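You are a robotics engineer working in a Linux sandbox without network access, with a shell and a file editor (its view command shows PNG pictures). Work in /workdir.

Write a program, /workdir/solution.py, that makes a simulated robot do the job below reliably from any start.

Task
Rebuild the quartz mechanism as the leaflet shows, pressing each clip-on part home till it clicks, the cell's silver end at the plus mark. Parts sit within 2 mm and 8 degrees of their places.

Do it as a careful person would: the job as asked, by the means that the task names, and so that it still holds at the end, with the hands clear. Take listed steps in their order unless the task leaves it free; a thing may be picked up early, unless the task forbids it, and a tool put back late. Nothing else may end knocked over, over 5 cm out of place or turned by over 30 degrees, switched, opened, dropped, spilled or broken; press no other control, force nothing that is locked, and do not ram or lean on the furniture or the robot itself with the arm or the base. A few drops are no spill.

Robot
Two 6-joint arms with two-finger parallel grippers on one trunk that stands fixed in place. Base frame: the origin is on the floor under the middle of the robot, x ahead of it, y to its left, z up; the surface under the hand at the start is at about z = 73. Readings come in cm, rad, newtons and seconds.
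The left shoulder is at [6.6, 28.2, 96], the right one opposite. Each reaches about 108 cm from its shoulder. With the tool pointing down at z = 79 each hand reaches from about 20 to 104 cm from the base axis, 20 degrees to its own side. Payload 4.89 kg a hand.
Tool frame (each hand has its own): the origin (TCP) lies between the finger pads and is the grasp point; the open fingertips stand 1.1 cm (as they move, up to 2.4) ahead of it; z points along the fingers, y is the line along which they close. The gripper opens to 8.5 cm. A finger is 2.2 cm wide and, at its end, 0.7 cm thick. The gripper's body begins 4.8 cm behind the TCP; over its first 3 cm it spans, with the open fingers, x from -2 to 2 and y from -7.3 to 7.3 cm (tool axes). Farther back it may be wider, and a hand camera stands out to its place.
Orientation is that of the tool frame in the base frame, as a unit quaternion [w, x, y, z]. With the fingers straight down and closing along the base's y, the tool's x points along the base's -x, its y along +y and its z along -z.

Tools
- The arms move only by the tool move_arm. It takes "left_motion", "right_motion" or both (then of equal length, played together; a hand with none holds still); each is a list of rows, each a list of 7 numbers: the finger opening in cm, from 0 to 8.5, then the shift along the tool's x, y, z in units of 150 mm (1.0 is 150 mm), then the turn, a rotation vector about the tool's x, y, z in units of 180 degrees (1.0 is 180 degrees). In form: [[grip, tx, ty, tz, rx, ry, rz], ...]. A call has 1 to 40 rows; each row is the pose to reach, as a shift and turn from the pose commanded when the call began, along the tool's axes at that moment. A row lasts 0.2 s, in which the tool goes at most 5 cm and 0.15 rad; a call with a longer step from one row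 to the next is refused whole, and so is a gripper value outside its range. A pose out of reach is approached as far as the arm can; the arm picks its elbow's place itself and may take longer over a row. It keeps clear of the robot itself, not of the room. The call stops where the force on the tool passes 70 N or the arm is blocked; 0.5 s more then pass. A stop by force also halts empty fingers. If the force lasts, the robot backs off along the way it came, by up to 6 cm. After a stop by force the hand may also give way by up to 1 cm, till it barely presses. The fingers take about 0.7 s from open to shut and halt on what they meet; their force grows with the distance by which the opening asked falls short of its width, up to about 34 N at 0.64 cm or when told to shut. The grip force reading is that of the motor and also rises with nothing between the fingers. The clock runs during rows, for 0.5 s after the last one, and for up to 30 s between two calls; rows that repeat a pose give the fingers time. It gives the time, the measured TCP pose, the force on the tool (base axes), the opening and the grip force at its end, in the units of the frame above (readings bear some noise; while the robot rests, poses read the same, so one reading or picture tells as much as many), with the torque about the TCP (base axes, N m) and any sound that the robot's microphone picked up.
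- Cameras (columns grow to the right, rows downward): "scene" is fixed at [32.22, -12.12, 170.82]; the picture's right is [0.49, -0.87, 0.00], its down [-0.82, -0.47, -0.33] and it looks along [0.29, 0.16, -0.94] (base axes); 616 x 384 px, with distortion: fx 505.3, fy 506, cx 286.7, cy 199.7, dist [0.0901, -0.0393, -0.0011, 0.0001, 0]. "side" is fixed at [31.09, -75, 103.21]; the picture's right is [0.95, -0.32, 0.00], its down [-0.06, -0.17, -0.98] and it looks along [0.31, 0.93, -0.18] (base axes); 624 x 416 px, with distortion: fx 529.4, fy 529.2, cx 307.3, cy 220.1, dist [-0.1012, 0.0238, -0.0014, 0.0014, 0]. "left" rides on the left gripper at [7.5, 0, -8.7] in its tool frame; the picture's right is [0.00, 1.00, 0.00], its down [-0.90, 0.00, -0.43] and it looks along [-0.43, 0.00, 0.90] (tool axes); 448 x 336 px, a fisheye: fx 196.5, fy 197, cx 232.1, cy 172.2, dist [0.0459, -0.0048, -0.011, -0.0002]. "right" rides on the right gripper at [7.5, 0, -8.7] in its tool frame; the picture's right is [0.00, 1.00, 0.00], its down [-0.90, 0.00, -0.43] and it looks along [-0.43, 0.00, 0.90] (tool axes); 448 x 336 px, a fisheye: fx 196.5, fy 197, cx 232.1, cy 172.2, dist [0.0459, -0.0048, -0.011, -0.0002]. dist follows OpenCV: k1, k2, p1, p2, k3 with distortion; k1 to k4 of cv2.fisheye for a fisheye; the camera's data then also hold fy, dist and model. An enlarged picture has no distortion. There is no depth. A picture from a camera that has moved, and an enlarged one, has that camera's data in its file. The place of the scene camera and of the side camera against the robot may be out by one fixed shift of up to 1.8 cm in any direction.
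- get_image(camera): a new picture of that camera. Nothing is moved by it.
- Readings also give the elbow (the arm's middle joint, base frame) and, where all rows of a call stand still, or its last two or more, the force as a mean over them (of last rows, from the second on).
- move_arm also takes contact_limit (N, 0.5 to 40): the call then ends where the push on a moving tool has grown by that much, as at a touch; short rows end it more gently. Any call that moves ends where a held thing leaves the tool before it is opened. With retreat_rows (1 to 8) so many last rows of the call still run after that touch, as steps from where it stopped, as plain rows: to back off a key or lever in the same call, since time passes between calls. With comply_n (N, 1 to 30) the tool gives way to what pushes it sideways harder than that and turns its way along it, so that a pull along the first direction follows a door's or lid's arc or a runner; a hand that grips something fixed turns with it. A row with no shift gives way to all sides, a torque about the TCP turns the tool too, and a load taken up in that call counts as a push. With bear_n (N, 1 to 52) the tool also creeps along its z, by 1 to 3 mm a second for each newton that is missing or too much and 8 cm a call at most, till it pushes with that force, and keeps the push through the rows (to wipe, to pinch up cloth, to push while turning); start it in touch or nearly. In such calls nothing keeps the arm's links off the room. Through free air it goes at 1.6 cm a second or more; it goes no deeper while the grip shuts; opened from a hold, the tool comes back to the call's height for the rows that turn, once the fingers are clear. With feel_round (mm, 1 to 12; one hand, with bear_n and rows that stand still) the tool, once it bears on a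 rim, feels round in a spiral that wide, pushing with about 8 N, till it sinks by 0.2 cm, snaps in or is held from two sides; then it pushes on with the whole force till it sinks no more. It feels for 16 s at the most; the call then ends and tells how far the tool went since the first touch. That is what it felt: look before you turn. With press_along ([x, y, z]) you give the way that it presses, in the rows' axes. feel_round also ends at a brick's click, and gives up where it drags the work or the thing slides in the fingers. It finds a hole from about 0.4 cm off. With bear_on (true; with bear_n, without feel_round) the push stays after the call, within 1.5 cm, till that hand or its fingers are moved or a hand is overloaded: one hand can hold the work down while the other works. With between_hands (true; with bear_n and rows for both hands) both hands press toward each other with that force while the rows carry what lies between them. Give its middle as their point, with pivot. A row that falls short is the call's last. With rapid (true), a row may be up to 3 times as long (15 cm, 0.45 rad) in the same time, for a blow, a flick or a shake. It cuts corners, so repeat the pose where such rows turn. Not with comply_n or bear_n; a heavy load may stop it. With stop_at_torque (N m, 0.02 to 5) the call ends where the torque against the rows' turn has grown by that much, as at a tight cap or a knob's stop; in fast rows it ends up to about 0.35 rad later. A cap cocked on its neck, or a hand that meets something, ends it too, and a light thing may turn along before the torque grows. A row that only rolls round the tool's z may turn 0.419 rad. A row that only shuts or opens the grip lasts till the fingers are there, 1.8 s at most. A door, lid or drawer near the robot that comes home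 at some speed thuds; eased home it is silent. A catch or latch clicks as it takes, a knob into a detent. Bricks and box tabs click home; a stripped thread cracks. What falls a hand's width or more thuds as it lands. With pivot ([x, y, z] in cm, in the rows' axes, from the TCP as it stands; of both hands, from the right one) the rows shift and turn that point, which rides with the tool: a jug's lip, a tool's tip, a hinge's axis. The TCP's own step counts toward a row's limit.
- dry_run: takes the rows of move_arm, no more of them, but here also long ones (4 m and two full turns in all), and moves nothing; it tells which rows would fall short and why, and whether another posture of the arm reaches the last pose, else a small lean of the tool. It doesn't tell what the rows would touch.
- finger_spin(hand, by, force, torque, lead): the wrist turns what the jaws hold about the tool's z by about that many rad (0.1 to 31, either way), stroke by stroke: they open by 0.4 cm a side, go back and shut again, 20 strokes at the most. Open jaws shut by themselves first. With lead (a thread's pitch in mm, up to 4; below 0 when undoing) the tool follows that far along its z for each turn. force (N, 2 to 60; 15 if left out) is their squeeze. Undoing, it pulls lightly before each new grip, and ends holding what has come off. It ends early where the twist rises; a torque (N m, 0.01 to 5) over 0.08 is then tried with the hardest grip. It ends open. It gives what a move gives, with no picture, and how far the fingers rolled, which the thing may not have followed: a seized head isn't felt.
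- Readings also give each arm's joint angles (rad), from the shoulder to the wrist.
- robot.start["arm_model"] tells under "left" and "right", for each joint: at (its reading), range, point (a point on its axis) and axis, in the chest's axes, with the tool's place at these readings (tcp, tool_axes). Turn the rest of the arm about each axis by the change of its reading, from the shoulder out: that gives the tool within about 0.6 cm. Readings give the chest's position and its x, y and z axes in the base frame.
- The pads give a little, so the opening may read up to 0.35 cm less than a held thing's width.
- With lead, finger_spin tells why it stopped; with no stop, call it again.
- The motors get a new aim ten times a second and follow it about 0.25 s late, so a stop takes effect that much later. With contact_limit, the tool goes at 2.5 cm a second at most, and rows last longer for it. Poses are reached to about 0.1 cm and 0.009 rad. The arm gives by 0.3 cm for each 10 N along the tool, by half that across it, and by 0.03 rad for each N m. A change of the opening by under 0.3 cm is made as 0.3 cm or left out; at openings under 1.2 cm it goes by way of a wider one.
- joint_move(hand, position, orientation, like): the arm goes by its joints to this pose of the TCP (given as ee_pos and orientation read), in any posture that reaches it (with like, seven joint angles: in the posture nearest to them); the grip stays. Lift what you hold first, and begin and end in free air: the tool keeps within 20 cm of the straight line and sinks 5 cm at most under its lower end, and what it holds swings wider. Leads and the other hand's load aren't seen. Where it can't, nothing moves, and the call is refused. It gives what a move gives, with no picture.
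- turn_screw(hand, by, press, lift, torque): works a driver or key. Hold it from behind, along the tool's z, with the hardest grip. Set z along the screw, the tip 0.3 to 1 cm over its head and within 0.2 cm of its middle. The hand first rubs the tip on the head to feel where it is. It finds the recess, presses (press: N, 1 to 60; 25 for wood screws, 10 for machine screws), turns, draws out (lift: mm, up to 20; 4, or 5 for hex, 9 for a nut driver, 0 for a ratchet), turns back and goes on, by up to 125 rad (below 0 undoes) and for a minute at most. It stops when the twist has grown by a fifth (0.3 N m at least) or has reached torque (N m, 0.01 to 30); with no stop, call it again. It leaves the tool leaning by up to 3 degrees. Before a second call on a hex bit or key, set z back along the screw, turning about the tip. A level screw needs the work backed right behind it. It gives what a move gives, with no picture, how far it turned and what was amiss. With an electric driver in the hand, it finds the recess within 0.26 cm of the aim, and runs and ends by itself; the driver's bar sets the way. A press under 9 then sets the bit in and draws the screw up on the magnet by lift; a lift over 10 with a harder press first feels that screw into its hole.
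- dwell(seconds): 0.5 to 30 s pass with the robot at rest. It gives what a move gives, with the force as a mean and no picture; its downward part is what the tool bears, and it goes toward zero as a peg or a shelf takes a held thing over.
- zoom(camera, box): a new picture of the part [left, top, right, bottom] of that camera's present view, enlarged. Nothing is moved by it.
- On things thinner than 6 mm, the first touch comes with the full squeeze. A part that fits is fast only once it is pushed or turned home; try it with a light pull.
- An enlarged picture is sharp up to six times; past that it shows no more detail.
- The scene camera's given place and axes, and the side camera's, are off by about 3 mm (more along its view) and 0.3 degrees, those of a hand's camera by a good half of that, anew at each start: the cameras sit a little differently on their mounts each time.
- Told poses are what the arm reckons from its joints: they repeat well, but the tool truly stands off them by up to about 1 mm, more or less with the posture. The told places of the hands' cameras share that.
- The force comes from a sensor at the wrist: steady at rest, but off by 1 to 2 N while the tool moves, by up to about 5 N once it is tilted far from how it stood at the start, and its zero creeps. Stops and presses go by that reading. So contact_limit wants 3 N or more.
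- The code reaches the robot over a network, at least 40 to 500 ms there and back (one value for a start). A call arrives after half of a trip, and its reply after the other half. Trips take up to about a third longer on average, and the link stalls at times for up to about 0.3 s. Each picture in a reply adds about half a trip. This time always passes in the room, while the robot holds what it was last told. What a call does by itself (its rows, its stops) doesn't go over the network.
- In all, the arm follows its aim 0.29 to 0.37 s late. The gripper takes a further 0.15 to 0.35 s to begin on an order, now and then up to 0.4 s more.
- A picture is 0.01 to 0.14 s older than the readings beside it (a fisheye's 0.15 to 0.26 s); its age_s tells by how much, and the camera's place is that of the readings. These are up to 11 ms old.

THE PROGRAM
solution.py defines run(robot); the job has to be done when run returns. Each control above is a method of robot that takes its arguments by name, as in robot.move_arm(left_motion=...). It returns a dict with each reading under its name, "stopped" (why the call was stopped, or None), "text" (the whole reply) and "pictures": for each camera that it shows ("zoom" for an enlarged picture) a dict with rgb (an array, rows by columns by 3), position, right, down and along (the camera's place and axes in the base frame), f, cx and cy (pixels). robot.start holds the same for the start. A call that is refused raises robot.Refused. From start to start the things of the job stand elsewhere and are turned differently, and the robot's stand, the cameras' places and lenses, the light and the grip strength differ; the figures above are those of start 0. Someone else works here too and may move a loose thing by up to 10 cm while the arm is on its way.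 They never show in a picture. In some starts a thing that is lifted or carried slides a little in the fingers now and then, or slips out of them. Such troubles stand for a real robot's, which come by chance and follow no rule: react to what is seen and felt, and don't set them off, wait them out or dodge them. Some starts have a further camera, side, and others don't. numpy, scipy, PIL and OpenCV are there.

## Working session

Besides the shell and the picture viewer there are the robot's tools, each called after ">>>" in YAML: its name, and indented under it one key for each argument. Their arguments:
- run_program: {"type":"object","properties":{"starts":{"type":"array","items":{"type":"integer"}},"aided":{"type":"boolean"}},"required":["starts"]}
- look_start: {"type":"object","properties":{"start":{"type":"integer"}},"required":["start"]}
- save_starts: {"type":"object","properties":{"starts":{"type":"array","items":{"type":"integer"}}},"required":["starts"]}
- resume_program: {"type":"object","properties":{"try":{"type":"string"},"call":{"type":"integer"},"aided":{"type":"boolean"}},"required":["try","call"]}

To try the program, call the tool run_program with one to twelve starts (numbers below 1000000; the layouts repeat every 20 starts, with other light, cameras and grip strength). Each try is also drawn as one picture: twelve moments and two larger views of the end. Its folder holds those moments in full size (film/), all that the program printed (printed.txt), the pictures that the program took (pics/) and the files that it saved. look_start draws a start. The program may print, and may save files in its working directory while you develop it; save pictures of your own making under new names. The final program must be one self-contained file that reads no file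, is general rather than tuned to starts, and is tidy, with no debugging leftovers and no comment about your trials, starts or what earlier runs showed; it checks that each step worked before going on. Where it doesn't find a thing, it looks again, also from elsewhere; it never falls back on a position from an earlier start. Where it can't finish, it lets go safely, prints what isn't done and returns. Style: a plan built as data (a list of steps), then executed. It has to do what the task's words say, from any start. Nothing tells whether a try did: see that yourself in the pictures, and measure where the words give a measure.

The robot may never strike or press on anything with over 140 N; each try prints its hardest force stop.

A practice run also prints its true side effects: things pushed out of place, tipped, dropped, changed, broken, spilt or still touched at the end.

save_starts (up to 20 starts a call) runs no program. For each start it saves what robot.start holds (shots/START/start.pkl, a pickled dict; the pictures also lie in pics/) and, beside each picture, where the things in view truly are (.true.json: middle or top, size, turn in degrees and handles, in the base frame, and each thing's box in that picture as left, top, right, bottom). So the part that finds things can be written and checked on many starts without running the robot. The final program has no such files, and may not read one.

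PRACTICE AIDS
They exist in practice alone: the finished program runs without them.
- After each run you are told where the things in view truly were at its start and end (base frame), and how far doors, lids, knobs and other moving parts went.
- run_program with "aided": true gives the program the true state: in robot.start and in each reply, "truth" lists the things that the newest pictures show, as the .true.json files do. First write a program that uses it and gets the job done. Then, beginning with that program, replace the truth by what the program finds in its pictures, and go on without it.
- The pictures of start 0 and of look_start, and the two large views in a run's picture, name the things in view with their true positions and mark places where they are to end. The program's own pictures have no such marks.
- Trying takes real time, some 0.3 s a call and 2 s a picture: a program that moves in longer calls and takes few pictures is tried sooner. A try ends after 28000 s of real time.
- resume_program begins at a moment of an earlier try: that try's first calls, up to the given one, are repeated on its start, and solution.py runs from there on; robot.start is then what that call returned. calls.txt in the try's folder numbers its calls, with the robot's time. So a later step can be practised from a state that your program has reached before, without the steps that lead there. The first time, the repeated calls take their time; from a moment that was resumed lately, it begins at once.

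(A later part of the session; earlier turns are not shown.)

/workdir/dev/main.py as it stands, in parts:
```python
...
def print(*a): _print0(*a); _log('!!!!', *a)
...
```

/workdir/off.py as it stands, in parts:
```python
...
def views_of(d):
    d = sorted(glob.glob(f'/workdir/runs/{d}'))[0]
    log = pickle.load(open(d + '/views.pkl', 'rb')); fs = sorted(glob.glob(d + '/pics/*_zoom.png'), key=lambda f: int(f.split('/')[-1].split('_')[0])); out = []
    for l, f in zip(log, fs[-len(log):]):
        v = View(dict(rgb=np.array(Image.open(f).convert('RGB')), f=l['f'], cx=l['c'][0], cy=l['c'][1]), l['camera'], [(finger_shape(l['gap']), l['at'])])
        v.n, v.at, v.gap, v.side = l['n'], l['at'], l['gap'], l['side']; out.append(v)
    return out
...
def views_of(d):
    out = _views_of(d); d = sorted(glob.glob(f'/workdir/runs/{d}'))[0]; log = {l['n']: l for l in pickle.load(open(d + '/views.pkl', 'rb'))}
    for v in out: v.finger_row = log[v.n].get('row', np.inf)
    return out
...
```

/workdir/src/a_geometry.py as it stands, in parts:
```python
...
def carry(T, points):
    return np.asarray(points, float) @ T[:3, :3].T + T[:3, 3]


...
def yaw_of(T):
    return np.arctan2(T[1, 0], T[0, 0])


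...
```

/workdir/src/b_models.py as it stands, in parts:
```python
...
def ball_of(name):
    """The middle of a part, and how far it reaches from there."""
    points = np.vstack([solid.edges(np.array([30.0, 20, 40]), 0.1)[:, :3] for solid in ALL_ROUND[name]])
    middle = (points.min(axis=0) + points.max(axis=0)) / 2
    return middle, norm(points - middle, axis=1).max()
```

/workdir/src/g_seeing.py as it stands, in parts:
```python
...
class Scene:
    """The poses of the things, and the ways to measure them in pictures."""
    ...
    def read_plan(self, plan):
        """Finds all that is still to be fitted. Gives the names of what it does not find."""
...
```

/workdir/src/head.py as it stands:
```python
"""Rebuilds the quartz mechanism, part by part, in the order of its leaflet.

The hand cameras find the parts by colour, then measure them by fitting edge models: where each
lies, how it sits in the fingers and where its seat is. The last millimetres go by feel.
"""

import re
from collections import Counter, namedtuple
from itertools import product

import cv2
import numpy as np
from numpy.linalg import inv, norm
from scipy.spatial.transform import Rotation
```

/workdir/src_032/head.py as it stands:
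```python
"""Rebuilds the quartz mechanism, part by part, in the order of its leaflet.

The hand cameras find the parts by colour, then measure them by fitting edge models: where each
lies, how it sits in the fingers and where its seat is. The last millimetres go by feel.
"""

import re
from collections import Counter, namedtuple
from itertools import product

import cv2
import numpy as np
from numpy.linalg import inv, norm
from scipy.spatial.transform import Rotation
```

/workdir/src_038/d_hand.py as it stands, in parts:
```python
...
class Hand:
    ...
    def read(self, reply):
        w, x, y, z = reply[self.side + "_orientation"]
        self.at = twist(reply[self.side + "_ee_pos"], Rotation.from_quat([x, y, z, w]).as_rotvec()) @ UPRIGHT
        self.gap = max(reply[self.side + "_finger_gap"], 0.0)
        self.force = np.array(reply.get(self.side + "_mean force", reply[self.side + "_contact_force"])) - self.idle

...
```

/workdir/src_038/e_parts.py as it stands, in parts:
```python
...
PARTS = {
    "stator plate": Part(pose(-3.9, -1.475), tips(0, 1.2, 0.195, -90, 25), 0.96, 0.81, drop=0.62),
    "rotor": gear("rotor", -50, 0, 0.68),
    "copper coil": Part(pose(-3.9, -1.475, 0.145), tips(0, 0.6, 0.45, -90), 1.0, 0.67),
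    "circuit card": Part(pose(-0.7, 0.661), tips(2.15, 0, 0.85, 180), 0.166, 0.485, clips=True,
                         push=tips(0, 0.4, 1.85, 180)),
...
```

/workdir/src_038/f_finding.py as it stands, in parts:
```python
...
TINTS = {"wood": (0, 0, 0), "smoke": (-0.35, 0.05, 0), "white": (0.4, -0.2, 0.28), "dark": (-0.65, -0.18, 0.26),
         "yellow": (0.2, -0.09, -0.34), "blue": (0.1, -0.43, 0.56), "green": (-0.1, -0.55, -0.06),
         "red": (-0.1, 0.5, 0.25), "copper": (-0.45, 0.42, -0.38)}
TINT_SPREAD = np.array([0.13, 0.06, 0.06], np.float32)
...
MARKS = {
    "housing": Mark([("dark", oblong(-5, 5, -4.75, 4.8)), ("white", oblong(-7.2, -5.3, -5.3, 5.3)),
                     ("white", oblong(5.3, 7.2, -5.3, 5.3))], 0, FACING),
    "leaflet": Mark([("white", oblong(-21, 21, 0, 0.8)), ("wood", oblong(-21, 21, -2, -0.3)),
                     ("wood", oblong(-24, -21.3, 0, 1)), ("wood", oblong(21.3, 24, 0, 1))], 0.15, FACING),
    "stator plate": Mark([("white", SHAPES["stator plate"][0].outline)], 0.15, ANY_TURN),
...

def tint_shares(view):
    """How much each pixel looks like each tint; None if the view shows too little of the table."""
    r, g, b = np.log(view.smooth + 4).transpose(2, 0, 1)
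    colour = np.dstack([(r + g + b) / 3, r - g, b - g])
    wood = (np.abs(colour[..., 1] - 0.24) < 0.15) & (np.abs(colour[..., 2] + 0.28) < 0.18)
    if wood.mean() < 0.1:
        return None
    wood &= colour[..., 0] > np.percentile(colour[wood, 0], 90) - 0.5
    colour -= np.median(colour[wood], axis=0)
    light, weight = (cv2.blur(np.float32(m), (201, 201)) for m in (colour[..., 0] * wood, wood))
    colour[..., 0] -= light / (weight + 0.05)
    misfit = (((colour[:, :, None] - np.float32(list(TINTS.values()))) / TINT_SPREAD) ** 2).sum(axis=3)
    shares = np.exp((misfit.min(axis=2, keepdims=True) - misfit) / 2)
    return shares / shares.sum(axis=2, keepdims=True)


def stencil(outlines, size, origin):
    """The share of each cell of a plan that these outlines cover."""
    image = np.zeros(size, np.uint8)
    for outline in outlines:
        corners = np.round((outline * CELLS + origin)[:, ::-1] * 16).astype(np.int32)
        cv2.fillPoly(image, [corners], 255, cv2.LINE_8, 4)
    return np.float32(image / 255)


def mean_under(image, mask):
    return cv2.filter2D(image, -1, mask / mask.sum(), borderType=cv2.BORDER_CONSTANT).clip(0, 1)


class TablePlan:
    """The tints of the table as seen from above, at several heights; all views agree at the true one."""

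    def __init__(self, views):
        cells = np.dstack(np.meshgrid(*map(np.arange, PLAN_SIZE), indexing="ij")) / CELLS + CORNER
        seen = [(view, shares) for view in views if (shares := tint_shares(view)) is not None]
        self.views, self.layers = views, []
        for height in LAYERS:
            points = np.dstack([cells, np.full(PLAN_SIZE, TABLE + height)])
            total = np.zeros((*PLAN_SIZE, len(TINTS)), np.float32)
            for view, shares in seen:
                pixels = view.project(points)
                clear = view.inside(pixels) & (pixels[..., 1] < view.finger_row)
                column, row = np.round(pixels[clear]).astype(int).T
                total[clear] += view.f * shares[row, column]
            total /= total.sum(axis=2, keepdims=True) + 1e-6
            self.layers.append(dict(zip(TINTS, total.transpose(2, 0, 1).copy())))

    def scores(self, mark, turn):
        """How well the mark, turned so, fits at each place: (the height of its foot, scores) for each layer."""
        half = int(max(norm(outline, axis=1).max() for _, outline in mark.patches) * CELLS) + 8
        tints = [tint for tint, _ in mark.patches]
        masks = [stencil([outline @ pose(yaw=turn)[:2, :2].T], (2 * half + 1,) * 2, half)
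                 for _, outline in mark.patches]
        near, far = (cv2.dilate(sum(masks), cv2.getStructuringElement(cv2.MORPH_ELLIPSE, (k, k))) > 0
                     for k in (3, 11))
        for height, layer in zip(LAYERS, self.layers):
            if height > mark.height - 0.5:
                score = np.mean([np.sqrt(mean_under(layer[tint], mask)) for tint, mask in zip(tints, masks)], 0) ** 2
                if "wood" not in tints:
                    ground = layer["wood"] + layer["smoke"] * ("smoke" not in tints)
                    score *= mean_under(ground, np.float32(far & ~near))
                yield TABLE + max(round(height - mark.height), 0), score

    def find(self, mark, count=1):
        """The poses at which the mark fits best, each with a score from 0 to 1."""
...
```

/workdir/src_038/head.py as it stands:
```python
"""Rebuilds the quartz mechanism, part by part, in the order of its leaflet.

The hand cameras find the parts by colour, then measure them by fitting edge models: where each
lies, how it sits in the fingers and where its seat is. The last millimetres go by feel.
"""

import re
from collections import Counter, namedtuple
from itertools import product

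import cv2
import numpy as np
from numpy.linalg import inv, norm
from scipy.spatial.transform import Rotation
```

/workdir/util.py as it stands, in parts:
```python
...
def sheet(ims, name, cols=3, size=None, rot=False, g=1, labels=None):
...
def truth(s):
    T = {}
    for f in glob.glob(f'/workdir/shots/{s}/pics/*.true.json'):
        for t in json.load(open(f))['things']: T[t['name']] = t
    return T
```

```bash
cd /workdir; cat build.py dev/main.py dev/e4.py; ls dev runs
```

```text
"""build.py [dev files...]: solution.py from src (+ dev wrappers)"""
import sys, glob
parts=['src/head.py']+sorted(glob.glob('src/?_*.py'))+['dev/%s.py'%a for a in sys.argv[1:]]
text=open(parts[0]).read()+''.join('\n\n'+open(p).read() for p in parts[1:])
compile(text,'solution.py','exec'); open('solution.py','w').write(text); print(len(text.splitlines()),'lines')

# ======== development wrapper
import time as _time, pickle as _pickle, sys as _sys, traceback as _tb
from PIL import Image as _Image
_LOG, _OUT = [], open('log.txt', 'w', buffering=1)
_print0 = print
def _log(*a): _print0(*a, file=_OUT)
def print(*a): _print0(*a); _log('!!!!', *a)
class Traced:
    def __init__(s, robot):
        s._r = robot; s.start = robot.start; s.Refused = robot.Refused; s.n = 0; s.t = 0; s.truth = None
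    def __getattr__(s, name):
        f = getattr(s._r, name)
        def call(**kw):
            rep = f(**kw); s.n += 1; s.truth = rep.get('truth'); s.truth = s.truth.get('things') if isinstance(s.truth, dict) else s.truth
            if name == 'move_arm':
                side = 'left' if 'left_motion' in kw else 'right'; s.t = rep['clock']
                rows = kw.get(side + '_motion'); opt = ' '.join(f'{k[:3]}{v}' for k, v in kw.items() if 'motion' not in k)
                extra = [l[:l.find(';')] if l.startswith('stopped') else l for l in rep['text'].splitlines() if not l.startswith(('left', 'right', 'clock', 'chest')) and l.strip()]
                _log(f" c{s.n} t{rep['clock']:.0f} {side[0]} n{len(rows)} g{rows[-1][0]:.2f} {opt} -> {rep[side+'_ee_pos']} gap {rep[side+'_finger_gap']} F {rep.get(side+'_mean force', rep[side+'_contact_force'])}", ' | '.join(extra)[:260])
            elif 'heard' in rep['text'].lower(): _log(' c%d' % s.n, name, 'HEARD', rep['text'][-200:])
            return rep
        return call
_fit0, _count = fit, [0]
def _overlay(v, items, shades=(), scale=2):
    im = cv2.resize((255 * (v.rgb / 255.) ** 0.7).astype(np.uint8), None, fx=scale, fy=scale, interpolation=cv2.INTER_CUBIC)
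    for k, (shape, T) in enumerate(items):
        E = v.outline(shape, T, shades, 3)
        if not len(E): continue
        uv = np.round((v.trace(E, T)[0] + .5) * scale - .5).astype(int); im[uv[:, 1], uv[:, 0]] = im[uv[:, 1], uv[:, 0] + 1] = (0, 255, 0)
    return im[::-1, ::-1]
def _name(shape):
    return 'housing' if shape is HOUSING else next((k for k, v in SHAPES.items() if v is shape), 'other')
_FITS = []
def fit(shape, T, views, play, shades=(), **kw):
    out = _fit0(shape, T, views, play, shades, **kw); _count[0] += 1
    F = kw.get('frame', T); d = untwist(inv(F) @ out.pose @ inv(T) @ F); dp = F[:3, :3].T @ (out.pose[:3, 3] - T[:3, 3])
    if 'likeness' in _sys._getframe(1).f_code.co_qualname: return out
    _log(f"   fit{_count[0]} {_name(shape)} {_sys._getframe(1).f_code.co_qualname.split('.')[1]} pic{[getattr(v,'n','?') for v in views]} sup {out.support:.2f} at {out.pose[:3,3].round(3)} yaw {np.degrees(yaw_of(out.pose)):.1f} d {dp.round(2)} r {np.degrees(d[3:]).round(1)}")
    _FITS.append((_count[0], shape if _name(shape) == 'other' else _name(shape), out.pose, [v.n for v in views], [(_name(s), P) for s, P in shades if _name(s) != 'other']))
    return out
_look0 = Hand.look
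def _look(self, *a, **k):
    v = _look0(self, *a, **k); v.n = self.robot.n
    _LOG.append(dict(n=v.n, side=self.side, at=self.at, gap=self.gap, camera=v.camera, f=v.f, c=v.centre, row=v.finger_row))
    return v
Hand.look = _look
_find0 = TablePlan.find
def _find(self, mark, count=1):
    fs = _find0(self, mark, count); f = fs[0]; _log('   find', next((k for k, v in MARKS.items() if v is mark), 'board'), round(f.support, 2), f.pose[:3, 3].round(1), round(np.degrees(yaw_of(f.pose)))); return fs
_lik0 = Scene.likeliest
def _lik(self, name, plan):
    f = _lik0(self, name, plan); _log('   LIKELIEST', name, round(f.support, 2), None if f.pose is None else f.pose[:3, 3].round(1)); return f
Scene.likeliest = _lik
_hc0 = hole_contrast
def hole_contrast(v, T):
    c = _hc0(v, T); _log('   HOLE', round(c, 2)); return c
TablePlan.find = _find
_held0 = Scene.measure_held
def _held(self, name, hand, held, view):
    f = _held0(self, name, hand, held, view); out = f.pose; _log('   HELD', name, out[:3, 3].round(3), 'change', (out - held)[:3, 3].round(3), 'tilt', np.degrees(np.arcsin(out[:2, 2])).round(1), 'sup', round(f.support, 2), 'pic', view.n)
    for t in hand.robot.truth or []:
        if t['name'] == name: _log('   TRUE', t['centre'], t['tilt'], 'inhand', carry(inv(hand.at), t['centre']).round(2), 'seen', carry(out, (0, 0, t['size'][2] / 2)).round(2))
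    return f
Scene.measure_held = _held
_seated0 = Workshop.seated_hand
def _seated(self, name, housing):
    out = _seated0(self, name, housing); _log('   HOME', out[:3, 3].round(3)); return out
Workshop.seated_hand = _seated
def _state(shop):
    return dict(n=shop.hands[0].robot.n, scene=shop.scene.__dict__, hands=[{k: v for k, v in h.__dict__.items() if k != 'robot'} for h in shop.hands], hand=shop.hands.index(shop.hand) if shop.hand else None,
                rest={k: v for k, v in shop.__dict__.items() if k not in ('hands', 'scene', 'hand', 'backing')})
def _save():
    _pickle.dump(_LOG, open('views.pkl', 'wb'))
    _pickle.dump([(i, s if isinstance(s, str) else 'other', P, n, sh) for i, s, P, n, sh in _FITS], open('fits.pkl', 'wb'))
def _wrap(action):
    f = getattr(Workshop, action)
    def g(self, subject=None):
        if _sys._getframe(1).f_code.co_name == 'attempt':
            r = self.hands[0].robot; _log(f'== {action} {subject} c{r.n} t{r.t:.0f}')
            if action == 'take': _pickle.dump(_state(self), open(f'ck{r.n}.pkl', 'wb')); _save()
        return f(self, subject)
    setattr(Workshop, action, g)
for _a in {s.action for s in make_plan()} | {'recover', 'put_back'}: _wrap(_a)
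np.set_printoptions(suppress=True)
_run0, _init0, _plan0 = run, Workshop.__init__, make_plan
def run(robot):
    global make_plan
    robot = Traced(robot)
    if RESUME:
        st = _pickle.load(open(RESUME, 'rb')); robot.n = st['n']
        def init(self, robot):
            self.hands = [Hand.__new__(Hand) for _ in range(2)]; self.scene = Scene(); self.scene.__dict__.update(st['scene']); self.__dict__.update(st['rest']); self.backing = None
            for h, d in zip(self.hands, st['hands']): h.__dict__.update(d); h.robot = robot
            self.hand = None if st['hand'] is None else self.hands[st['hand']]
        Workshop.__init__ = init
        make_plan = lambda: [s for s in _plan0()[3:] if s.subject not in st['scene']['placed']]
    try: _run0(robot)
    except Exception: _log(_tb.format_exc()); raise
    finally: _save(); _print0('sim time', robot.t, 'cpu', round(_time.process_time()))
RESUME = None
import random as _random
def drop_on_way(h,goal,share,width):
    rows=h.line(h.aim,goal,2.0); k=max(int(share*len(rows))-2,0); rows=rows[:k+5]; rows+=rows[-1:]*2
    steps=[untwist(UPRIGHT@inv(h.aim)@T@UPRIGHT) for T in rows]
    rep=h.robot.move_arm(**{h.side+'_motion':[[float(v) for v in (0 if i<k else min(width+.6,8.5),*s[:3]/15,*s[3:]/np.pi)] for i,s in enumerate(steps)]})
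    h.read(rep); h.aim=h.at if rep['stopped'] else rows[-1]; h.grip=min(width+.6,8.5)
def run(robot):
    robot=Traced(robot); shop=Workshop(robot); shop.check_cameras(None); shop.survey(); shop.locate_housing(None)
    sc=shop.scene; rnd=_random.Random(int(robot.start['pictures']['left']['f']*1000)); names=list(PARTS); rnd.shuffle(names)
    names.sort(key=lambda n:(n=='smoky cover')-(n=='white gear'))
    _pickle.dump(dict(sc.where),open('where0.pkl','wb'))
    for name in names:
        try:
            shop.held=None; shop.take(name); h=shop.hand
            goal=above(shop.seated_hand(name,sc.where['housing']),TRAVEL); goal=pose(rnd.uniform(-7,1),rnd.uniform(-3,3))@goal
            h.go(above(h.aim,TRAVEL)); drop_on_way(h,goal,rnd.uniform(.15,1.0),PARTS[name].width); shop.held=None
            lost=h.at[:3,3].copy(); h.go(above(h.aim,TABLE+22),grip=8.5,rest=2); h.look((*lost[:2],TABLE),16)
            t=next((t for t in robot.truth if t['name']==name),None)
            if t is None: print('UNSEEN',name); continue
            c=np.array(t['centre'])+[rnd.uniform(-.4,.4),rnd.uniform(-.4,.4),0]; ns=[]
            for turn in (-50,0,50):
                shop.travel(h,pose(*c[:2],max(c[2]+8.5,TABLE+9.5),np.radians(180+turn)),grip=8.5,rest=3); ns.append(h.look(c,radius_of(name)+2).n)
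            t=next((t for t in robot.truth if t['name']==name),t)
            _log('SAMPLE',dict(t,lost=[float(v) for v in lost.round(1)],views=ns))
            sc.where[name]=pose(*t['centre'][:2],max(t['centre'][2]-.5,TABLE),np.radians(t['yaw']))
        except (Trouble,robot.Refused,KeyError) as e:
            _log('ERR',name,repr(e))
            try: shop.recover(name)
            except Trouble: pass
    Scene.read_plan=lambda s,p:[]
    _log('SURVEY',robot.n); shop.survey(); _save()
_sight0=Workshop.sight
def _sight(self,name):
    keep=Workshop.survey
    def no(self,w=None): raise Trouble('no second survey')
    Workshop.survey=no
    try: return _sight0(self,name)
    finally: Workshop.survey=keep
Workshop.sight=_sight
dev:
e1.py
e2.py
e3.py
e4.py
main.py
t1.py
t2.py
t3.py
t4.py
t5.py
t6.py
t7.py
t8.py
trace.py

runs:
002_start0
003_start0
004_start0
005_start0
006_start0
007_start0
008_start0
009_start0
010_start0
011_start0
012_start0
013_start0
014_start0
015_start0
016_start0
017_start0
018_start0
019_start0
020_start0
021_start0
022_start0
023_start0
024_start0
024_start1
024_start2
024_start3
024_start4
024_start5
024_start6
024_start7
024_start8
024_start9
025_start0
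025_start1
025_start2
025_start3
025_start5
026_start0
026_start1
026_start10
026_start2
026_start3
026_start4
026_start6
026_start7
026_start8
026_start9
027_start11
027_start12
027_start13
027_start14
027_start15
027_start16
027_start17
027_start18
027_start19
027_start4
028_start17
029_start17
030_start11
030_start12
030_start17
031_start20
031_start21
031_start22
031_start23
031_start25
031_start26
031_start27
031_start28
031_start29
031_start30
031_start33
031_start35
032_start11
032_start12
032_start17
032_start23
032_start25
032_start26
032_start28
032_start35
033_start23
033_start28
033_start35
034_start35
035_start1
035_start4
036_start1
037_start0
037_start1
037_start10
037_start14
037_start16
037_start2
037_start4
037_start6
037_start7
037_start8
038_start35
038_start43
038_start45
038_start53
038_start55
```

```bash
cd /workdir; cat off.py sm.py util.py pl.py pl2.py ev.py t5.py drops.py; grep -h "left the tool" runs/0*/log.txt | grep -v '^ c' | cut -c1-110 | head -30
```

```text
"""offline helpers: exec src, load logged views"""
import glob, pickle, numpy as np
from util import *
exec(open('/workdir/src/head.py').read() + ''.join('\n' + open(p).read() for p in sorted(glob.glob('/workdir/src/?_*.py'))))
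np.set_printoptions(suppress=True, precision=3, linewidth=170)
def views_of(d):
    d = sorted(glob.glob(f'/workdir/runs/{d}'))[0]
    log = pickle.load(open(d + '/views.pkl', 'rb')); fs = sorted(glob.glob(d + '/pics/*_zoom.png'), key=lambda f: int(f.split('/')[-1].split('_')[0])); out = []
    for l, f in zip(log, fs[-len(log):]):
        v = View(dict(rgb=np.array(Image.open(f).convert('RGB')), f=l['f'], cx=l['c'][0], cy=l['c'][1]), l['camera'], [(finger_shape(l['gap']), l['at'])])
        v.n, v.at, v.gap, v.side = l['n'], l['at'], l['gap'], l['side']; out.append(v)
    return out
_views_of = views_of
def views_of(d):
    out = _views_of(d); d = sorted(glob.glob(f'/workdir/runs/{d}'))[0]; log = {l['n']: l for l in pickle.load(open(d + '/views.pkl', 'rb'))}
    for v in out: v.finger_row = log[v.n].get('row', np.inf)
    return out
PAL = {"wood": (170,130,80), "smoke": (110,70,30), "white": (255,255,255), "dark": (20,20,20), "yellow": (255,230,0), "blue": (60,110,255), "green": (0,200,0), "red": (255,0,0), "copper": (200,80,0), "gold": (150,150,0), "steel": (150,150,170)}
def plan_image(plan, k=0):
    return sum(plan.layers[k][t][..., None] * np.array(PAL[t]) for t in plan.layers[k])[::-1, ::-1]
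"""sm.py RUN [-v]: per-part summary of logs"""
import sys,glob,re,numpy as np
def parse(d):
    parts=[];cur=None;act=None
    for l in open(d+'/log.txt'):
        m=re.match(r'== (\w+) (.*) c(\d+) t(\d+)',l)
        if m:
            act=m[1]
            if act=='take': cur=dict(name=m[2],c=int(m[3]),t=int(m[4]),probes=0,sight=[],held=[],hous=[],snap=None,notes=[],hole=[],seat=None,arm='?',last=None,true=[]); parts.append(cur)
            continue
        if cur is None: continue
        if l.startswith('!!!!'): cur['notes'].append(l[5:].strip().split('): ')[-1][:60])
        m=re.match(r'\s+fit(\d+) (.*?) (measure\w*|is_seated) pic\[.*?\] sup (\S+) at \[(.*?)\] yaw (\S+) d \[(.*?)\]',l)
        if m:
            sup=float(m[4]); k=m[3]
            if k in('measure','measure_in_slot'): cur['sight'].append(sup)
            elif k=='measure_housing': cur['hous'].append(sup)
            elif k=='is_seated': cur['seat']=sup
        m=re.match(r'\s+HOLE (\S+)',l)
        if m: cur['hole'].append(float(m[1]))
        m=re.match(r'\s+HELD .*change \[(.*?)\] tilt \[(.*?)\] sup (\S+) pic (\d+)',l)
        if m: cur['held'].append((np.array(m[1].split(),float),np.array(m[2].split(),float),float(m[3]),int(m[4]),act))
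        m=re.match(r' c(\d+) t(\d+) (\w) n(\d+) .*F \[(.*?)\](.*)',l)
        if m:
            F=float(m[5].split(',')[2]); cur['t1']=int(m[2])
            if act=='insert': cur['arm']=m[3]; cur['probes']+=m[4]=='7'
            if 'heard' in m[6]:
                cur['snap']=f"{act[-4:]}{max(F,cur['last'] or 0):.0f}" if 'snap' in m[6] else cur['snap']
                if 'heard: snap' not in m[6]: cur['notes'].append(f'c{m[1]} '+m[6][m[6].index('heard'):].strip()[:40])
            if 'stopped' in m[6] and 'as was asked' not in m[6]: cur['notes'].append(f'c{m[1]} '+m[6][m[6].index('stopped'):].strip()[8:70])
            cur['last']=F
    return parts
if __name__=='__main__':
  full='-v' in sys.argv
  for d in sorted(glob.glob(f'/workdir/runs/{sys.argv[1]}*'),key=lambda d:int(d.split('start')[1])):
    P=parse(d); out=[]
    for p in P:
        H=p['held']; ch=[np.abs(h[0]).max() for h in H]; s=max(p['sight'],default=0)
        odd=p['notes'] or p['probes']>2 or max(ch[1:],default=0)>.09 or max(ch[:1],default=0)>.16 or (p['sight'] and s<.5) or (H and H[0][2]<.45) or min(p['hous'],default=1)<.55 or (p['seat'] or 0)<.45 or (p['hole'] and abs(p['hole'][0]-p['hole'][1])<.12) or (p['snap'] or '').startswith('home')
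        if full or odd: out.append(f"  c{p['c']} {p['name'][:8]} {p['arm']} see{s:.2f}{p['hole'] or ''} held[{' '.join(f'{h[4][0]}{h[3]}:{h[2]:.2f}~{c:.2f}' for h,c in zip(H,ch))}] H{p['hous']} pr{p['probes']} {p['snap'] or ''} seat{p['seat']} {' | '.join(p['notes'])}")
    print(d.split('/')[-1],'probes',''.join(str(min(p['probes'],9)) for p in P)); print('\n'.join(out)) if out else 0
import glob, json, numpy as np, cv2
from PIL import Image
def load(f):
    c = json.load(open(f[:-4] + '.json'))
    c = {k: (np.array(v) if isinstance(v, list) else v) for k, v in c.items()}
    c['rgb'] = np.array(Image.open(f).convert('RGB')); c['file'] = f
    return c
def pics(run, pat='zoom'):
    return [load(f) for f in sorted(glob.glob(f'/workdir/runs/{run}*/pics/*{pat}.png'))]
def gam(im, g=0.6):
    return (255 * (im / 255.) ** g).astype(np.uint8)
def sheet(ims, name, cols=3, size=None, rot=False, g=1, labels=None):
    out = []
    size = size or (ims[0].shape[1], ims[0].shape[0])
    if np.isscalar(size): size = (size, size)
    for i, im in enumerate(ims):
        if im.dtype != np.uint8: im = np.clip(im, 0, 255).astype(np.uint8)
        if im.ndim == 2: im = np.dstack([im] * 3)
        if rot: im = im[::-1, ::-1]
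        im = cv2.resize(gam(im, g), size, interpolation=cv2.INTER_CUBIC if size[0] > im.shape[1] else cv2.INTER_AREA).copy()
        cv2.putText(im, str(labels[i] if labels else i), (4, 16), 0, 0.55, (0, 255, 255), 2)
        out.append(im)
    while len(out) % cols: out.append(np.zeros_like(out[0]))
    Image.fromarray(np.vstack([np.hstack(out[i:i + cols]) for i in range(0, len(out), cols)])).save(f'/workdir/v/{name}.png')
def truth(s):
    T = {}
    for f in glob.glob(f'/workdir/shots/{s}/pics/*.true.json'):
        for t in json.load(open(f))['things']: T[t['name']] = t
    return T
import sys,time,os
os.environ['OMP_NUM_THREADS']=os.environ['OPENBLAS_NUM_THREADS']='1'
from t5 import *
R={}
for f in sorted(glob.glob('ev[01].pkl'))+sorted(glob.glob('ev[01]x.pkl')): R.update(pickle.load(open(f,'rb')))
class H(Hand):
    def __init__(s,sign): s.sign=sign; s.pivot=np.array([6,42*sign])
def others(W,name,T):
    mid,size=ball_of(name); c=carry(T,mid); out=[]
    for step,r in ((.12,size+2.5),(1.0,25)):
        P=np.vstack([lattice((c[0]-r,c[0]+r),(c[1]-r,c[1]+r),(TABLE,TABLE),step=step)]+[surface(SHAPES[n],W[n],step) for n in ('housing','parts board','gear board')])
        out.append(P[norm(P[:,:2]-c[:2],axis=1)<r])
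    return np.vstack(out)
k=int(sys.argv[1]); pat=sys.argv[2:]
for i,(T,sup) in sorted(R.items())[k::2]:
    s=S[i]; name=s['name']; mid,size=ball_of(name)
    if norm(carry(T,mid)-s['centre'])>.25 or (s['tilt']<3 and PARTS[name].teeth is not None) or pat and not any(p in name for p in pat): continue
    if name in('hanger plate','smoky cover') and T[2,2]<0: T=T@about(mid,(0,np.pi,0))
    T=twist(s['centre']-carry(T,mid))@T
    W=pickle.load(open(f"runs/{s['run']}/where0.pkl",'rb')); t=time.time()
    G=grasps(name,T,others(W,name,T),H(1 if T[1,3]>3 else -1)); U=[g for g in G if g.usual]; t1=time.time(); ho=None
    if not U:
        for j,g in enumerate(G[:1500]):
            room,P=second_grip(name,inv(g.pose)@g.part,g.width)
            if room>.12: ho=(j,round(g.merit,2),round(room,2),g.width.round(2),bool(g.grounded),round(np.degrees(np.arccos((inv(g.pose)@g.part@P)[2,2])))); break
    print(i,s['run'][9:],name,s['tilt'],round(s['centre'][2]-73,1),'n',len(G),'best',G and round(G[0].merit,2),'usual',U and (round(U[0].merit,2),bool(U[0].grounded)),'ho',ho,f'{t1-t:.0f}+{time.time()-t1:.0f}s',flush=True)
from off import *
class H(Hand):
    def __init__(s,sign): s.sign=sign; s.pivot=np.array([6,42*sign])
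def rest(name,turn,yaw):
    T=pose(48,0,0,yaw)@twist(turn=np.radians(turn)); P=np.vstack([s.edges(e,.1)[:,:3] for s in ALL_ROUND[name] for e in (np.array([9,9,30.]),np.array([9,9,-30.]))])
    return pose(z=TABLE-carry(T,P)[:,2].min())@T
ground=np.vstack([lattice((43,53),(-5,5),(TABLE,TABLE),step=.12),lattice((25,70),(-22,22),(TABLE,TABLE),step=1)])
if __name__=='__main__':
  for name,turn in [('gold contact',(0,90,0)),('gold contact',(0,-85,0)),('circuit card',(-90,0,0)),('circuit card',(76,0,0)),('stator plate',(180,0,0)),('stator plate',(0,0,0)),('bridge plate',(0,0,0)),('bridge plate',(180,0,0)),('copper coil',(0,0,0))]:
    T=rest(name,turn,-1.0); G=grasps(name,T,ground,H(1)); U=[g for g in G if g.usual]; out=[]
    for g in G:
        room,P=second_grip(name,inv(g.pose)@g.part,g.width); tip=carry(inv(T)@g.pose,(0,0,-tip_depth(g.width)))
        out.append((round(room,2),round(g.merit,2),round(g.width,2),bool(g.grounded),'pitch',round(np.degrees(np.arcsin(-g.pose[2,0]))),'between',round(np.degrees(np.arccos((inv(g.pose)@g.part@P)[2,2]))),tip.round(1)))
    print(name,turn,len(G),'usual',[(round(g.merit,2),g.grounded) for g in U[:2]])
    for o in sorted(out,key=lambda o:-min(o[0],.3)*3-o[1])[:3]: print('    ',str(o).replace('np.float64','').replace('array',''))
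import sys,time,os
os.environ['OMP_NUM_THREADS']=os.environ['OPENBLAS_NUM_THREADS']='1'
from t5 import *
cv2.setNumThreads(1)
k=int(sys.argv[1]); out={}; rnd=np.random.RandomState(k); pat=sys.argv[2:]
todo=[i for i,s in enumerate(S) if not pat or any(p==str(i) or p in s['name'] for p in pat)]
for i,s in enumerate(S):
    if i not in todo[k::2]: continue
    V=[VV(s['run'])[n] for n in s['views']]; t=time.time(); mid,size=ball_of(s['name'])
    c=np.array(s['centre'])+[*np.random.RandomState(i).uniform(-.4,.4,2)*(1+size/2),0]; c[2]=74.5
    f=locate(s['name'],V,c); T=f.pose; out[i]=f
    print(i,s['run'][9:],s['name'],s['tilt'],round(np.degrees(np.arccos(T[2,2].clip(-1,1)))),round(norm(carry(T,mid)-s['centre']),2),round(f.support,2),round(time.time()-t),flush=True)
    pickle.dump({i:tuple(f) for i,f in out.items()},open(f'ev{k}{"x" if pat else ""}.pkl','wb'))
import sys
from off import *
from drops import samples
S=samples(); cache={}
def VV(run):
    if run not in cache: cache[run]={v.n:v for v in views_of(run)}
    return cache[run]
def crop(v,c,r,size=260):
    p=v.project(np.array(c)); h=r*v.f/norm(v.eye-c)
    M=np.array([[2*h/size,0,p[0]-h],[0,2*h/size,p[1]-h]])
    return cv2.warpAffine(v.rgb,M,(size,size),flags=cv2.INTER_CUBIC|cv2.WARP_INVERSE_MAP)[::-1,::-1]
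if __name__=='__main__':
    ims=[];lab=[]
    for s in S:
        if any(a in s['name'] for a in sys.argv[3:]):
            for k in eval(sys.argv[2]):
                ims.append(crop(VV(s['run'])[s['views'][k]],s['centre'],float(sys.argv[1]))); lab.append(f"{s['run'][9:]} {s['name'][:3]} {s['tilt']}")
    sheet(ims,'a',8 if len(ims)>24 else 6,200 if len(ims)>24 else 260,labels=lab,g=0.8)
import glob,re,ast,numpy as np
def samples():
    out=[]
    for d in sorted(glob.glob('/workdir/runs/037_*'),key=lambda d:int(d.split('start')[1])):
        for l in open(d+'/log.txt'):
            if l.startswith('SAMPLE'): s=ast.literal_eval(l[7:]); s['run']=d.split('/')[-1]; out.append(s)
    return out
if __name__=='__main__':
    S=samples(); print(S[0])
    for n in sorted({s['name'] for s in S}):
        print(n.ljust(15),' '.join(f"{s['run'][9:]}:{s['tilt']:.0f}/{s['centre'][2]-73:.1f}/{np.hypot(*(np.array(s['centre'][:2])-s['lost'][:2])):.0f}" for s in S if s['name']==n))
!!!! line_up (red gear): stopped in row 5 (left hand): the held thing left the tool; the commanded pose is now
!!!! take (gold contact): stopped in row 3 (right hand): the held thing left the tool; the commanded pose is n
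!!!! take (circuit card): stopped in row 3 (right hand): the held thing left the tool; the commanded pose is n
!!!! examine (white gear): stopped in row 8 (left hand): the held thing left the tool; the commanded pose is n
!!!! examine (red gear): stopped in row 13 (left hand): the held thing left the tool; the commanded pose is no
!!!! examine (stator plate): stopped in row 16 (right hand): the held thing left the tool; the commanded pose 
!!!! line_up (white gear): stopped in row 12 (right hand): the held thing left the tool; the commanded pose is
!!!! ERR stator plate Trouble('stopped in row 3 (right hand): the held thing left the tool; the commanded pose
!!!! ERR hanger plate Trouble('stopped in row 3 (right hand): the held thing left the tool; the commanded pose
!!!! ERR stator plate Trouble('stopped in row 3 (right hand): the held thing left the tool; the commanded pose
!!!! ERR hanger plate Trouble('stopped in row 3 (right hand): the held thing left the tool; the commanded pose
ERR circuit card Trouble('stopped in row 3 (right hand): the held thing left the tool; the commanded pose is n
ERR red gear Trouble('stopped in row 3 (left hand): the held thing left the tool; the commanded pose is now th
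!!!! line_up (stator plate): stopped in row 6 (right hand): the held thing left the tool; the commanded pose i
!!!! examine (circuit card): stopped in row 6 (right hand): the held thing left the tool; the commanded pose i
```

```bash
cd /workdir; grep -n "find \|LIKELIEST" runs/038_start55/log.txt | head -20; cat > l1.py <<'E'
from off import *
V=views_of('038_start55')
print([ (v.n,v.side,v.rgb.shape) for v in V[:22]])
V=[v for v in V if v.gap>8][:16]
sheet([v.rgb for v in V],'a',8,190,rot=True)
for v in V:
    r, g, b = np.log(v.smooth + 4).transpose(2, 0, 1)
    colour = np.dstack([(r + g + b) / 3, r - g, b - g])
    wood = (np.abs(colour[..., 1] - 0.24) < 0.15) & (np.abs(colour[..., 2] + 0.28) < 0.18)
    w0=wood.mean(); wood &= colour[..., 0] > np.percentile(colour[wood, 0], 90) - 0.5
    print(v.side,round(w0,2),np.median(colour[wood],axis=0))
E
python3 l1.py
```

```text
79:   find housing 0.64 [54.   2.7 74. ] -90
80:   find leaflet 0.72 [48.7 11.8 73. ] -90
81:   find board 0.32 [ 54.3 -18.8  73. ] -88
82:   find board 0.06 [ 47.2 -18.5  73. ] -106
83:   find red cell 0.78 [ 48.8 -23.8  74. ] 60
84:   LIKELIEST red cell 0.55 [ 48.8 -23.8  74. ]
85:   find yellow gear 0.98 [37.2 28.8 73. ] 0
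86:   LIKELIEST yellow gear 0.65 [37.2 28.8 73. ]
87:   find white gear 0.94 [36.3  4.7 75. ] 0
88:   LIKELIEST white gear 0.65 [36.3  4.7 75. ]
89:   find setting wheel 0.5 [ 76.  -18.2  73. ] 0
90:   LIKELIEST setting wheel 0.38 [ 51.2 -31.5  73. ]
91:   find rotor 0.83 [ 76.5 -22.8  73. ] 0
92:   LIKELIEST rotor 0.44 [41.8 -1.8 73. ]
93:   find smoky cover 0.79 [39.5  9.3 74. ] 96
94:   LIKELIEST smoky cover 0.45 [39.5  9.3 74. ]
101:   find board 0.32 [ 54.5 -18.7  73. ] -88
102:   find board 0.06 [ 47.3 -18.5  73. ] -106
103:   find red cell 0.75 [ 49.  -23.8  74. ] 60
104:   LIKELIEST red cell 0.56 [ 49.  -23.8  74. ]
[(2, 'right', (448, 448, 3)), (4, 'left', (448, 448, 3)), (6, 'right', (448, 448, 3)), (7, 'right', (448, 448, 3)), (8, 'right', (448, 448, 3)), (9, 'right', (448, 448, 3)), (11, 'right', (448, 448, 3)), (12, 'right', (448, 448, 3)), (13, 'right', (448, 448, 3)), (14, 'right', (448, 448, 3)), (17, 'left', (448, 448, 3)), (18, 'left', (448, 448, 3)), (19, 'left', (448, 448, 3)), (20, 'left', (448, 448, 3)), (22, 'left', (448, 448, 3)), (23, 'left', (448, 448, 3)), (24, 'left', (448, 448, 3)), (25, 'left', (448, 448, 3)), (28, 'right', (448, 448, 3)), (29, 'right', (448, 448, 3)), (30, 'right', (448, 448, 3)), (31, 'right', (448, 448, 3))]
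right 0.83 [ 4.586  0.29  -0.293]
right 0.83 [ 4.747  0.29  -0.347]
right 0.75 [ 4.921  0.273 -0.337]
right 0.77 [ 5.     0.272 -0.347]
right 0.66 [ 4.944  0.278 -0.349]
right 0.77 [ 5.034  0.269 -0.34 ]
right 0.83 [ 4.943  0.109 -0.133]
right 0.63 [ 5.159  0.104 -0.121]
left 0.84 [ 4.994  0.3   -0.367]
left 0.96 [ 5.064  0.287 -0.361]
left 0.81 [ 5.077  0.289 -0.362]
left 0.99 [ 5.101  0.279 -0.353]
left 0.79 [ 4.93   0.292 -0.372]
left 0.99 [ 5.099  0.288 -0.366]
left 0.86 [ 5.02   0.17  -0.193]
left 1.0 [ 4.994  0.294 -0.382]
```

View /workdir/v/a.png

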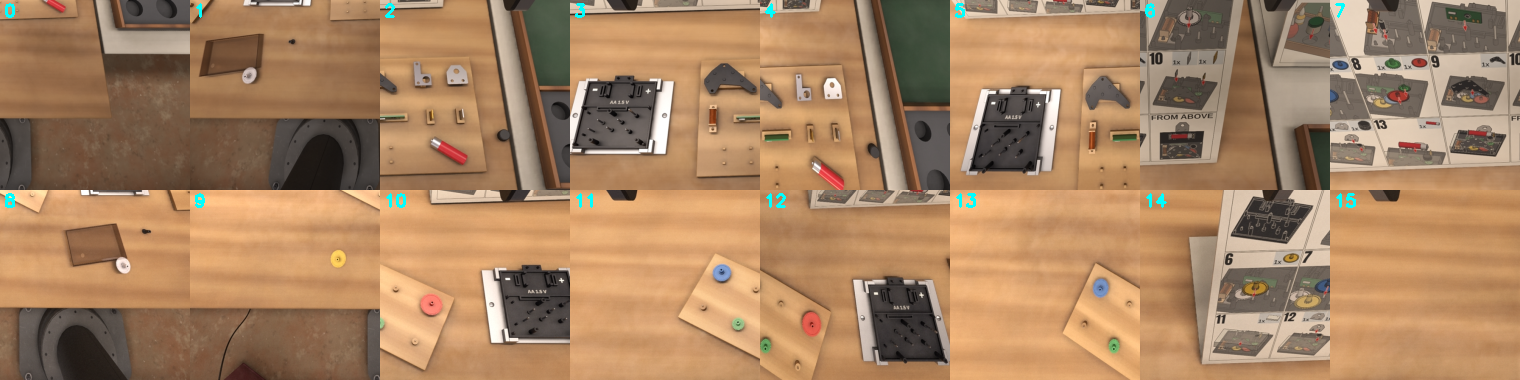

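```bash
cd /workdir; ls shots | tr '\n' ' '; python3 - <<'E'
import re
p='src/f_finding.py'; s=open(p).read()
a=s.index('def tint_shares'); b=s.index('def stencil')
s=s[:a]+'''def colours(view):
    r, g, b = np.log(view.smooth + 4).transpose(2, 0, 1)
    return np.dstack([(r + g + b) / 3, r - g, b - g])


def tint_shares(views):
    """How much each pixel looks like each tint, for those views of one camera that show enough of the table."""
    hues = np.vstack([colours(view)[::4, ::4, 1:].reshape(-1, 2) for view in views])
    hue = np.median(hues[(np.abs(hues - (0.24, -0.28)) < (0.15, 0.18)).all(axis=1)], axis=0)
    for view in views:
        colour = colours(view)
        wood = (np.abs(colour[..., 1:] - hue) < (0.08, 0.1)).all(axis=2)
        if wood.mean() > 0.08:
            wood &= colour[..., 0] > np.percentile(colour[wood, 0], 90) - 0.5
            colour -= np.median(colour[wood], axis=0)
            light, weight = (cv2.blur(np.float32(m), (201, 201)) for m in (colour[..., 0] * wood, wood))
            colour[..., 0] -= light / (weight + 0.05)
            misfit = (((colour[:, :, None] - np.float32(list(TINTS.values()))) / TINT_SPREAD) ** 2).sum(axis=3)
            shares = np.exp((misfit.min(axis=2, keepdims=True) - misfit) / 2)
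            yield view, shares / shares.sum(axis=2, keepdims=True)


'''+s[b:]
s=s.replace('''    def __init__(self, views):
        cells''','''    def __init__(self, *cameras):
        cells''').replace('''        seen = [(view, shares) for view in views if (shares := tint_shares(view)) is not None]
        self.views, self.layers = views, []
''','''        seen = [pair for views in cameras for pair in tint_shares(views)]
        self.views, self.layers = sum(cameras, []), []
''').replace('''                score = np.mean([np.sqrt(mean_under(layer[tint], mask)) for tint, mask in zip(tints, masks)], 0) ** 2
                if "wood" not in tints:
                    ground = layer["wood"] + layer["smoke"] * ("smoke" not in tints)
                    score *= mean_under(ground, np.float32(far & ~near))
''','''                shares = [np.sqrt(mean_under(layer[tint], mask)) for tint, mask in zip(tints, masks)]
                if "wood" in tints:
                    score = shares[0] * np.mean(shares[1:], axis=0) ** 2
                else:
                    ground = layer["wood"] + layer["smoke"] * ("smoke" not in tints)
                    score = np.mean(shares, axis=0) ** 2 * mean_under(ground, np.float32(far & ~near))
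''')
open(p,'w').write(s)
E
cat > sv.py <<'E'
"""sv.py K: regression of the survey over recorded runs"""
import sys,os
os.environ['OMP_NUM_THREADS']=os.environ['OPENBLAS_NUM_THREADS']='1'
from off import *
cv2.setNumThreads(1)
runs={}
for d in sorted(glob.glob('runs/0*/views.pkl')):
    r=d.split('/')[1]; n=int(r.split('start')[1])
    if int(r[:3])>=26 and int(r[:3]) not in (28,29,33,34,35,36): runs[n]=r
if len(sys.argv)>2: runs={n:r for n,r in runs.items() if str(n) in sys.argv[2:]}
for n,r in sorted(runs.items())[int(sys.argv[1])::2]:
    V=[v for v in views_of(r) if v.gap>8 and v.at[2,3]>105][:16]
    if len(V)<16: continue
    plan=TablePlan(V[:8],V[8:]); lf=plan.find(MARKS['leaflet'],6); sc=Scene(); miss=sc.read_plan(plan); T=truth(n%20); bad=[]
    for name,P in sc.where.items():
        if name in T and name in PARTS:
            e=norm(carry(P,ball_of(name)[0])[:2]-T[name]['centre'][:2])
            if e>0.9: bad.append(f'{name}:{e:.1f}')
    rel=inv(sc.where['housing'])@sc.where['leaflet'] if 'leaflet' in sc.where else np.eye(4)
    tl=next((t for k,t in T.items() if 'leaflet' in k),None)
    far=[round(f.support,2) for f in lf if norm((f.pose-lf[0].pose)[:2,3])>12]
    print(n,'leaf',round(lf[0].support,2),far[:1],rel[:2,3].round(1),round(np.degrees(yaw_of(rel))),'true',tl and carry(inv(sc.where['leaflet']),tl['centre']).round(1),miss,bad,flush=True)
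E
(python3 sv.py 0 > sv0.txt 2>&1 & python3 sv.py 1 > sv1.txt 2>&1; wait); sort -n sv0.txt sv1.txt
```

```text
0 1 10 11 12 13 14 15 16 17 18 19 2 3 4 5 6 7 8 9 0 leaf 0.83 [] [-2.3 12.2] 4 true None [] []
1 leaf 0.83 [] [ 1.3 15.5] -12 true None [] []
2 leaf 0.83 [] [-2.  15.8] -10 true None [] []
3 leaf 0.9 [] [-2.5 18. ] 6 true None [] []
4 leaf 0.89 [] [-3.2 19.7] 10 true None [] []
6 leaf 0.85 [] [10.  15.7] 2 true None [] []
7 leaf 0.74 [] [-3.2 16.2] -8 true None [] []
8 leaf 0.8 [] [-11.5  14.3] -4 true None [] []
9 leaf 0.87 [] [-6.7 18.8] -10 true None [] []
10 leaf 0.91 [] [ 4.8 14.7] -2 true None [] []
11 leaf 0.85 [] [ 1.8 17.5] -12 true None [] []
12 leaf 0.87 [] [-11.7  15.2] -8 true None [] []
13 leaf 0.91 [] [-9.7 16.2] 10 true None [] []
14 leaf 0.86 [] [-6.3 18.5] 0 true None [] []
15 leaf 0.87 [] [ 6.3 18.3] 2 true None [] []
16 leaf 0.61 [] [-5.  18.7] 4 true None [] []
17 leaf 0.66 [] [11.3 12.8] 8 true None [] []
18 leaf 0.86 [] [-8.8 13.5] 10 true None [] []
19 leaf 0.84 [] [ 8.5 18.8] 10 true None [] []
20 leaf 0.89 [] [-2.3 12.3] 4 true None [] []
21 leaf 0.82 [] [ 1.3 15.5] -12 true None [] []
22 leaf 0.8 [] [-1.8 15.8] -10 true None [] []
23 leaf 0.88 [] [-2.5 17.5] 6 true None [] []
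25 leaf 0.85 [] [ 1.3 11.5] -2 true None [] []
26 leaf 0.87 [] [ 9.8 15.7] 2 true None [] []
27 leaf 0.78 [] [-3.3 16.8] -10 true None [] []
28 leaf 0.83 [] [-11.5  14.7] -4 true None [] []
29 leaf 0.86 [] [-6.7 19. ] -10 true None [] []
30 leaf 0.89 [] [ 5.5 15.3] -2 true None [] []
33 leaf 0.89 [] [-9.7 16. ] 10 true None [] []
35 leaf 0.85 [] [ 6.3 18.2] 2 true None [] []
43 leaf 0.91 [] [-2.5 17.7] 6 true None [] []
45 leaf 0.86 [] [ 1.  11.3] -2 true None [] []
53 leaf 0.89 [] [-9.7 16.2] 10 true None [] []
55 leaf 0.86 [] [ 6.3 18.2] 2 true None [] []
```

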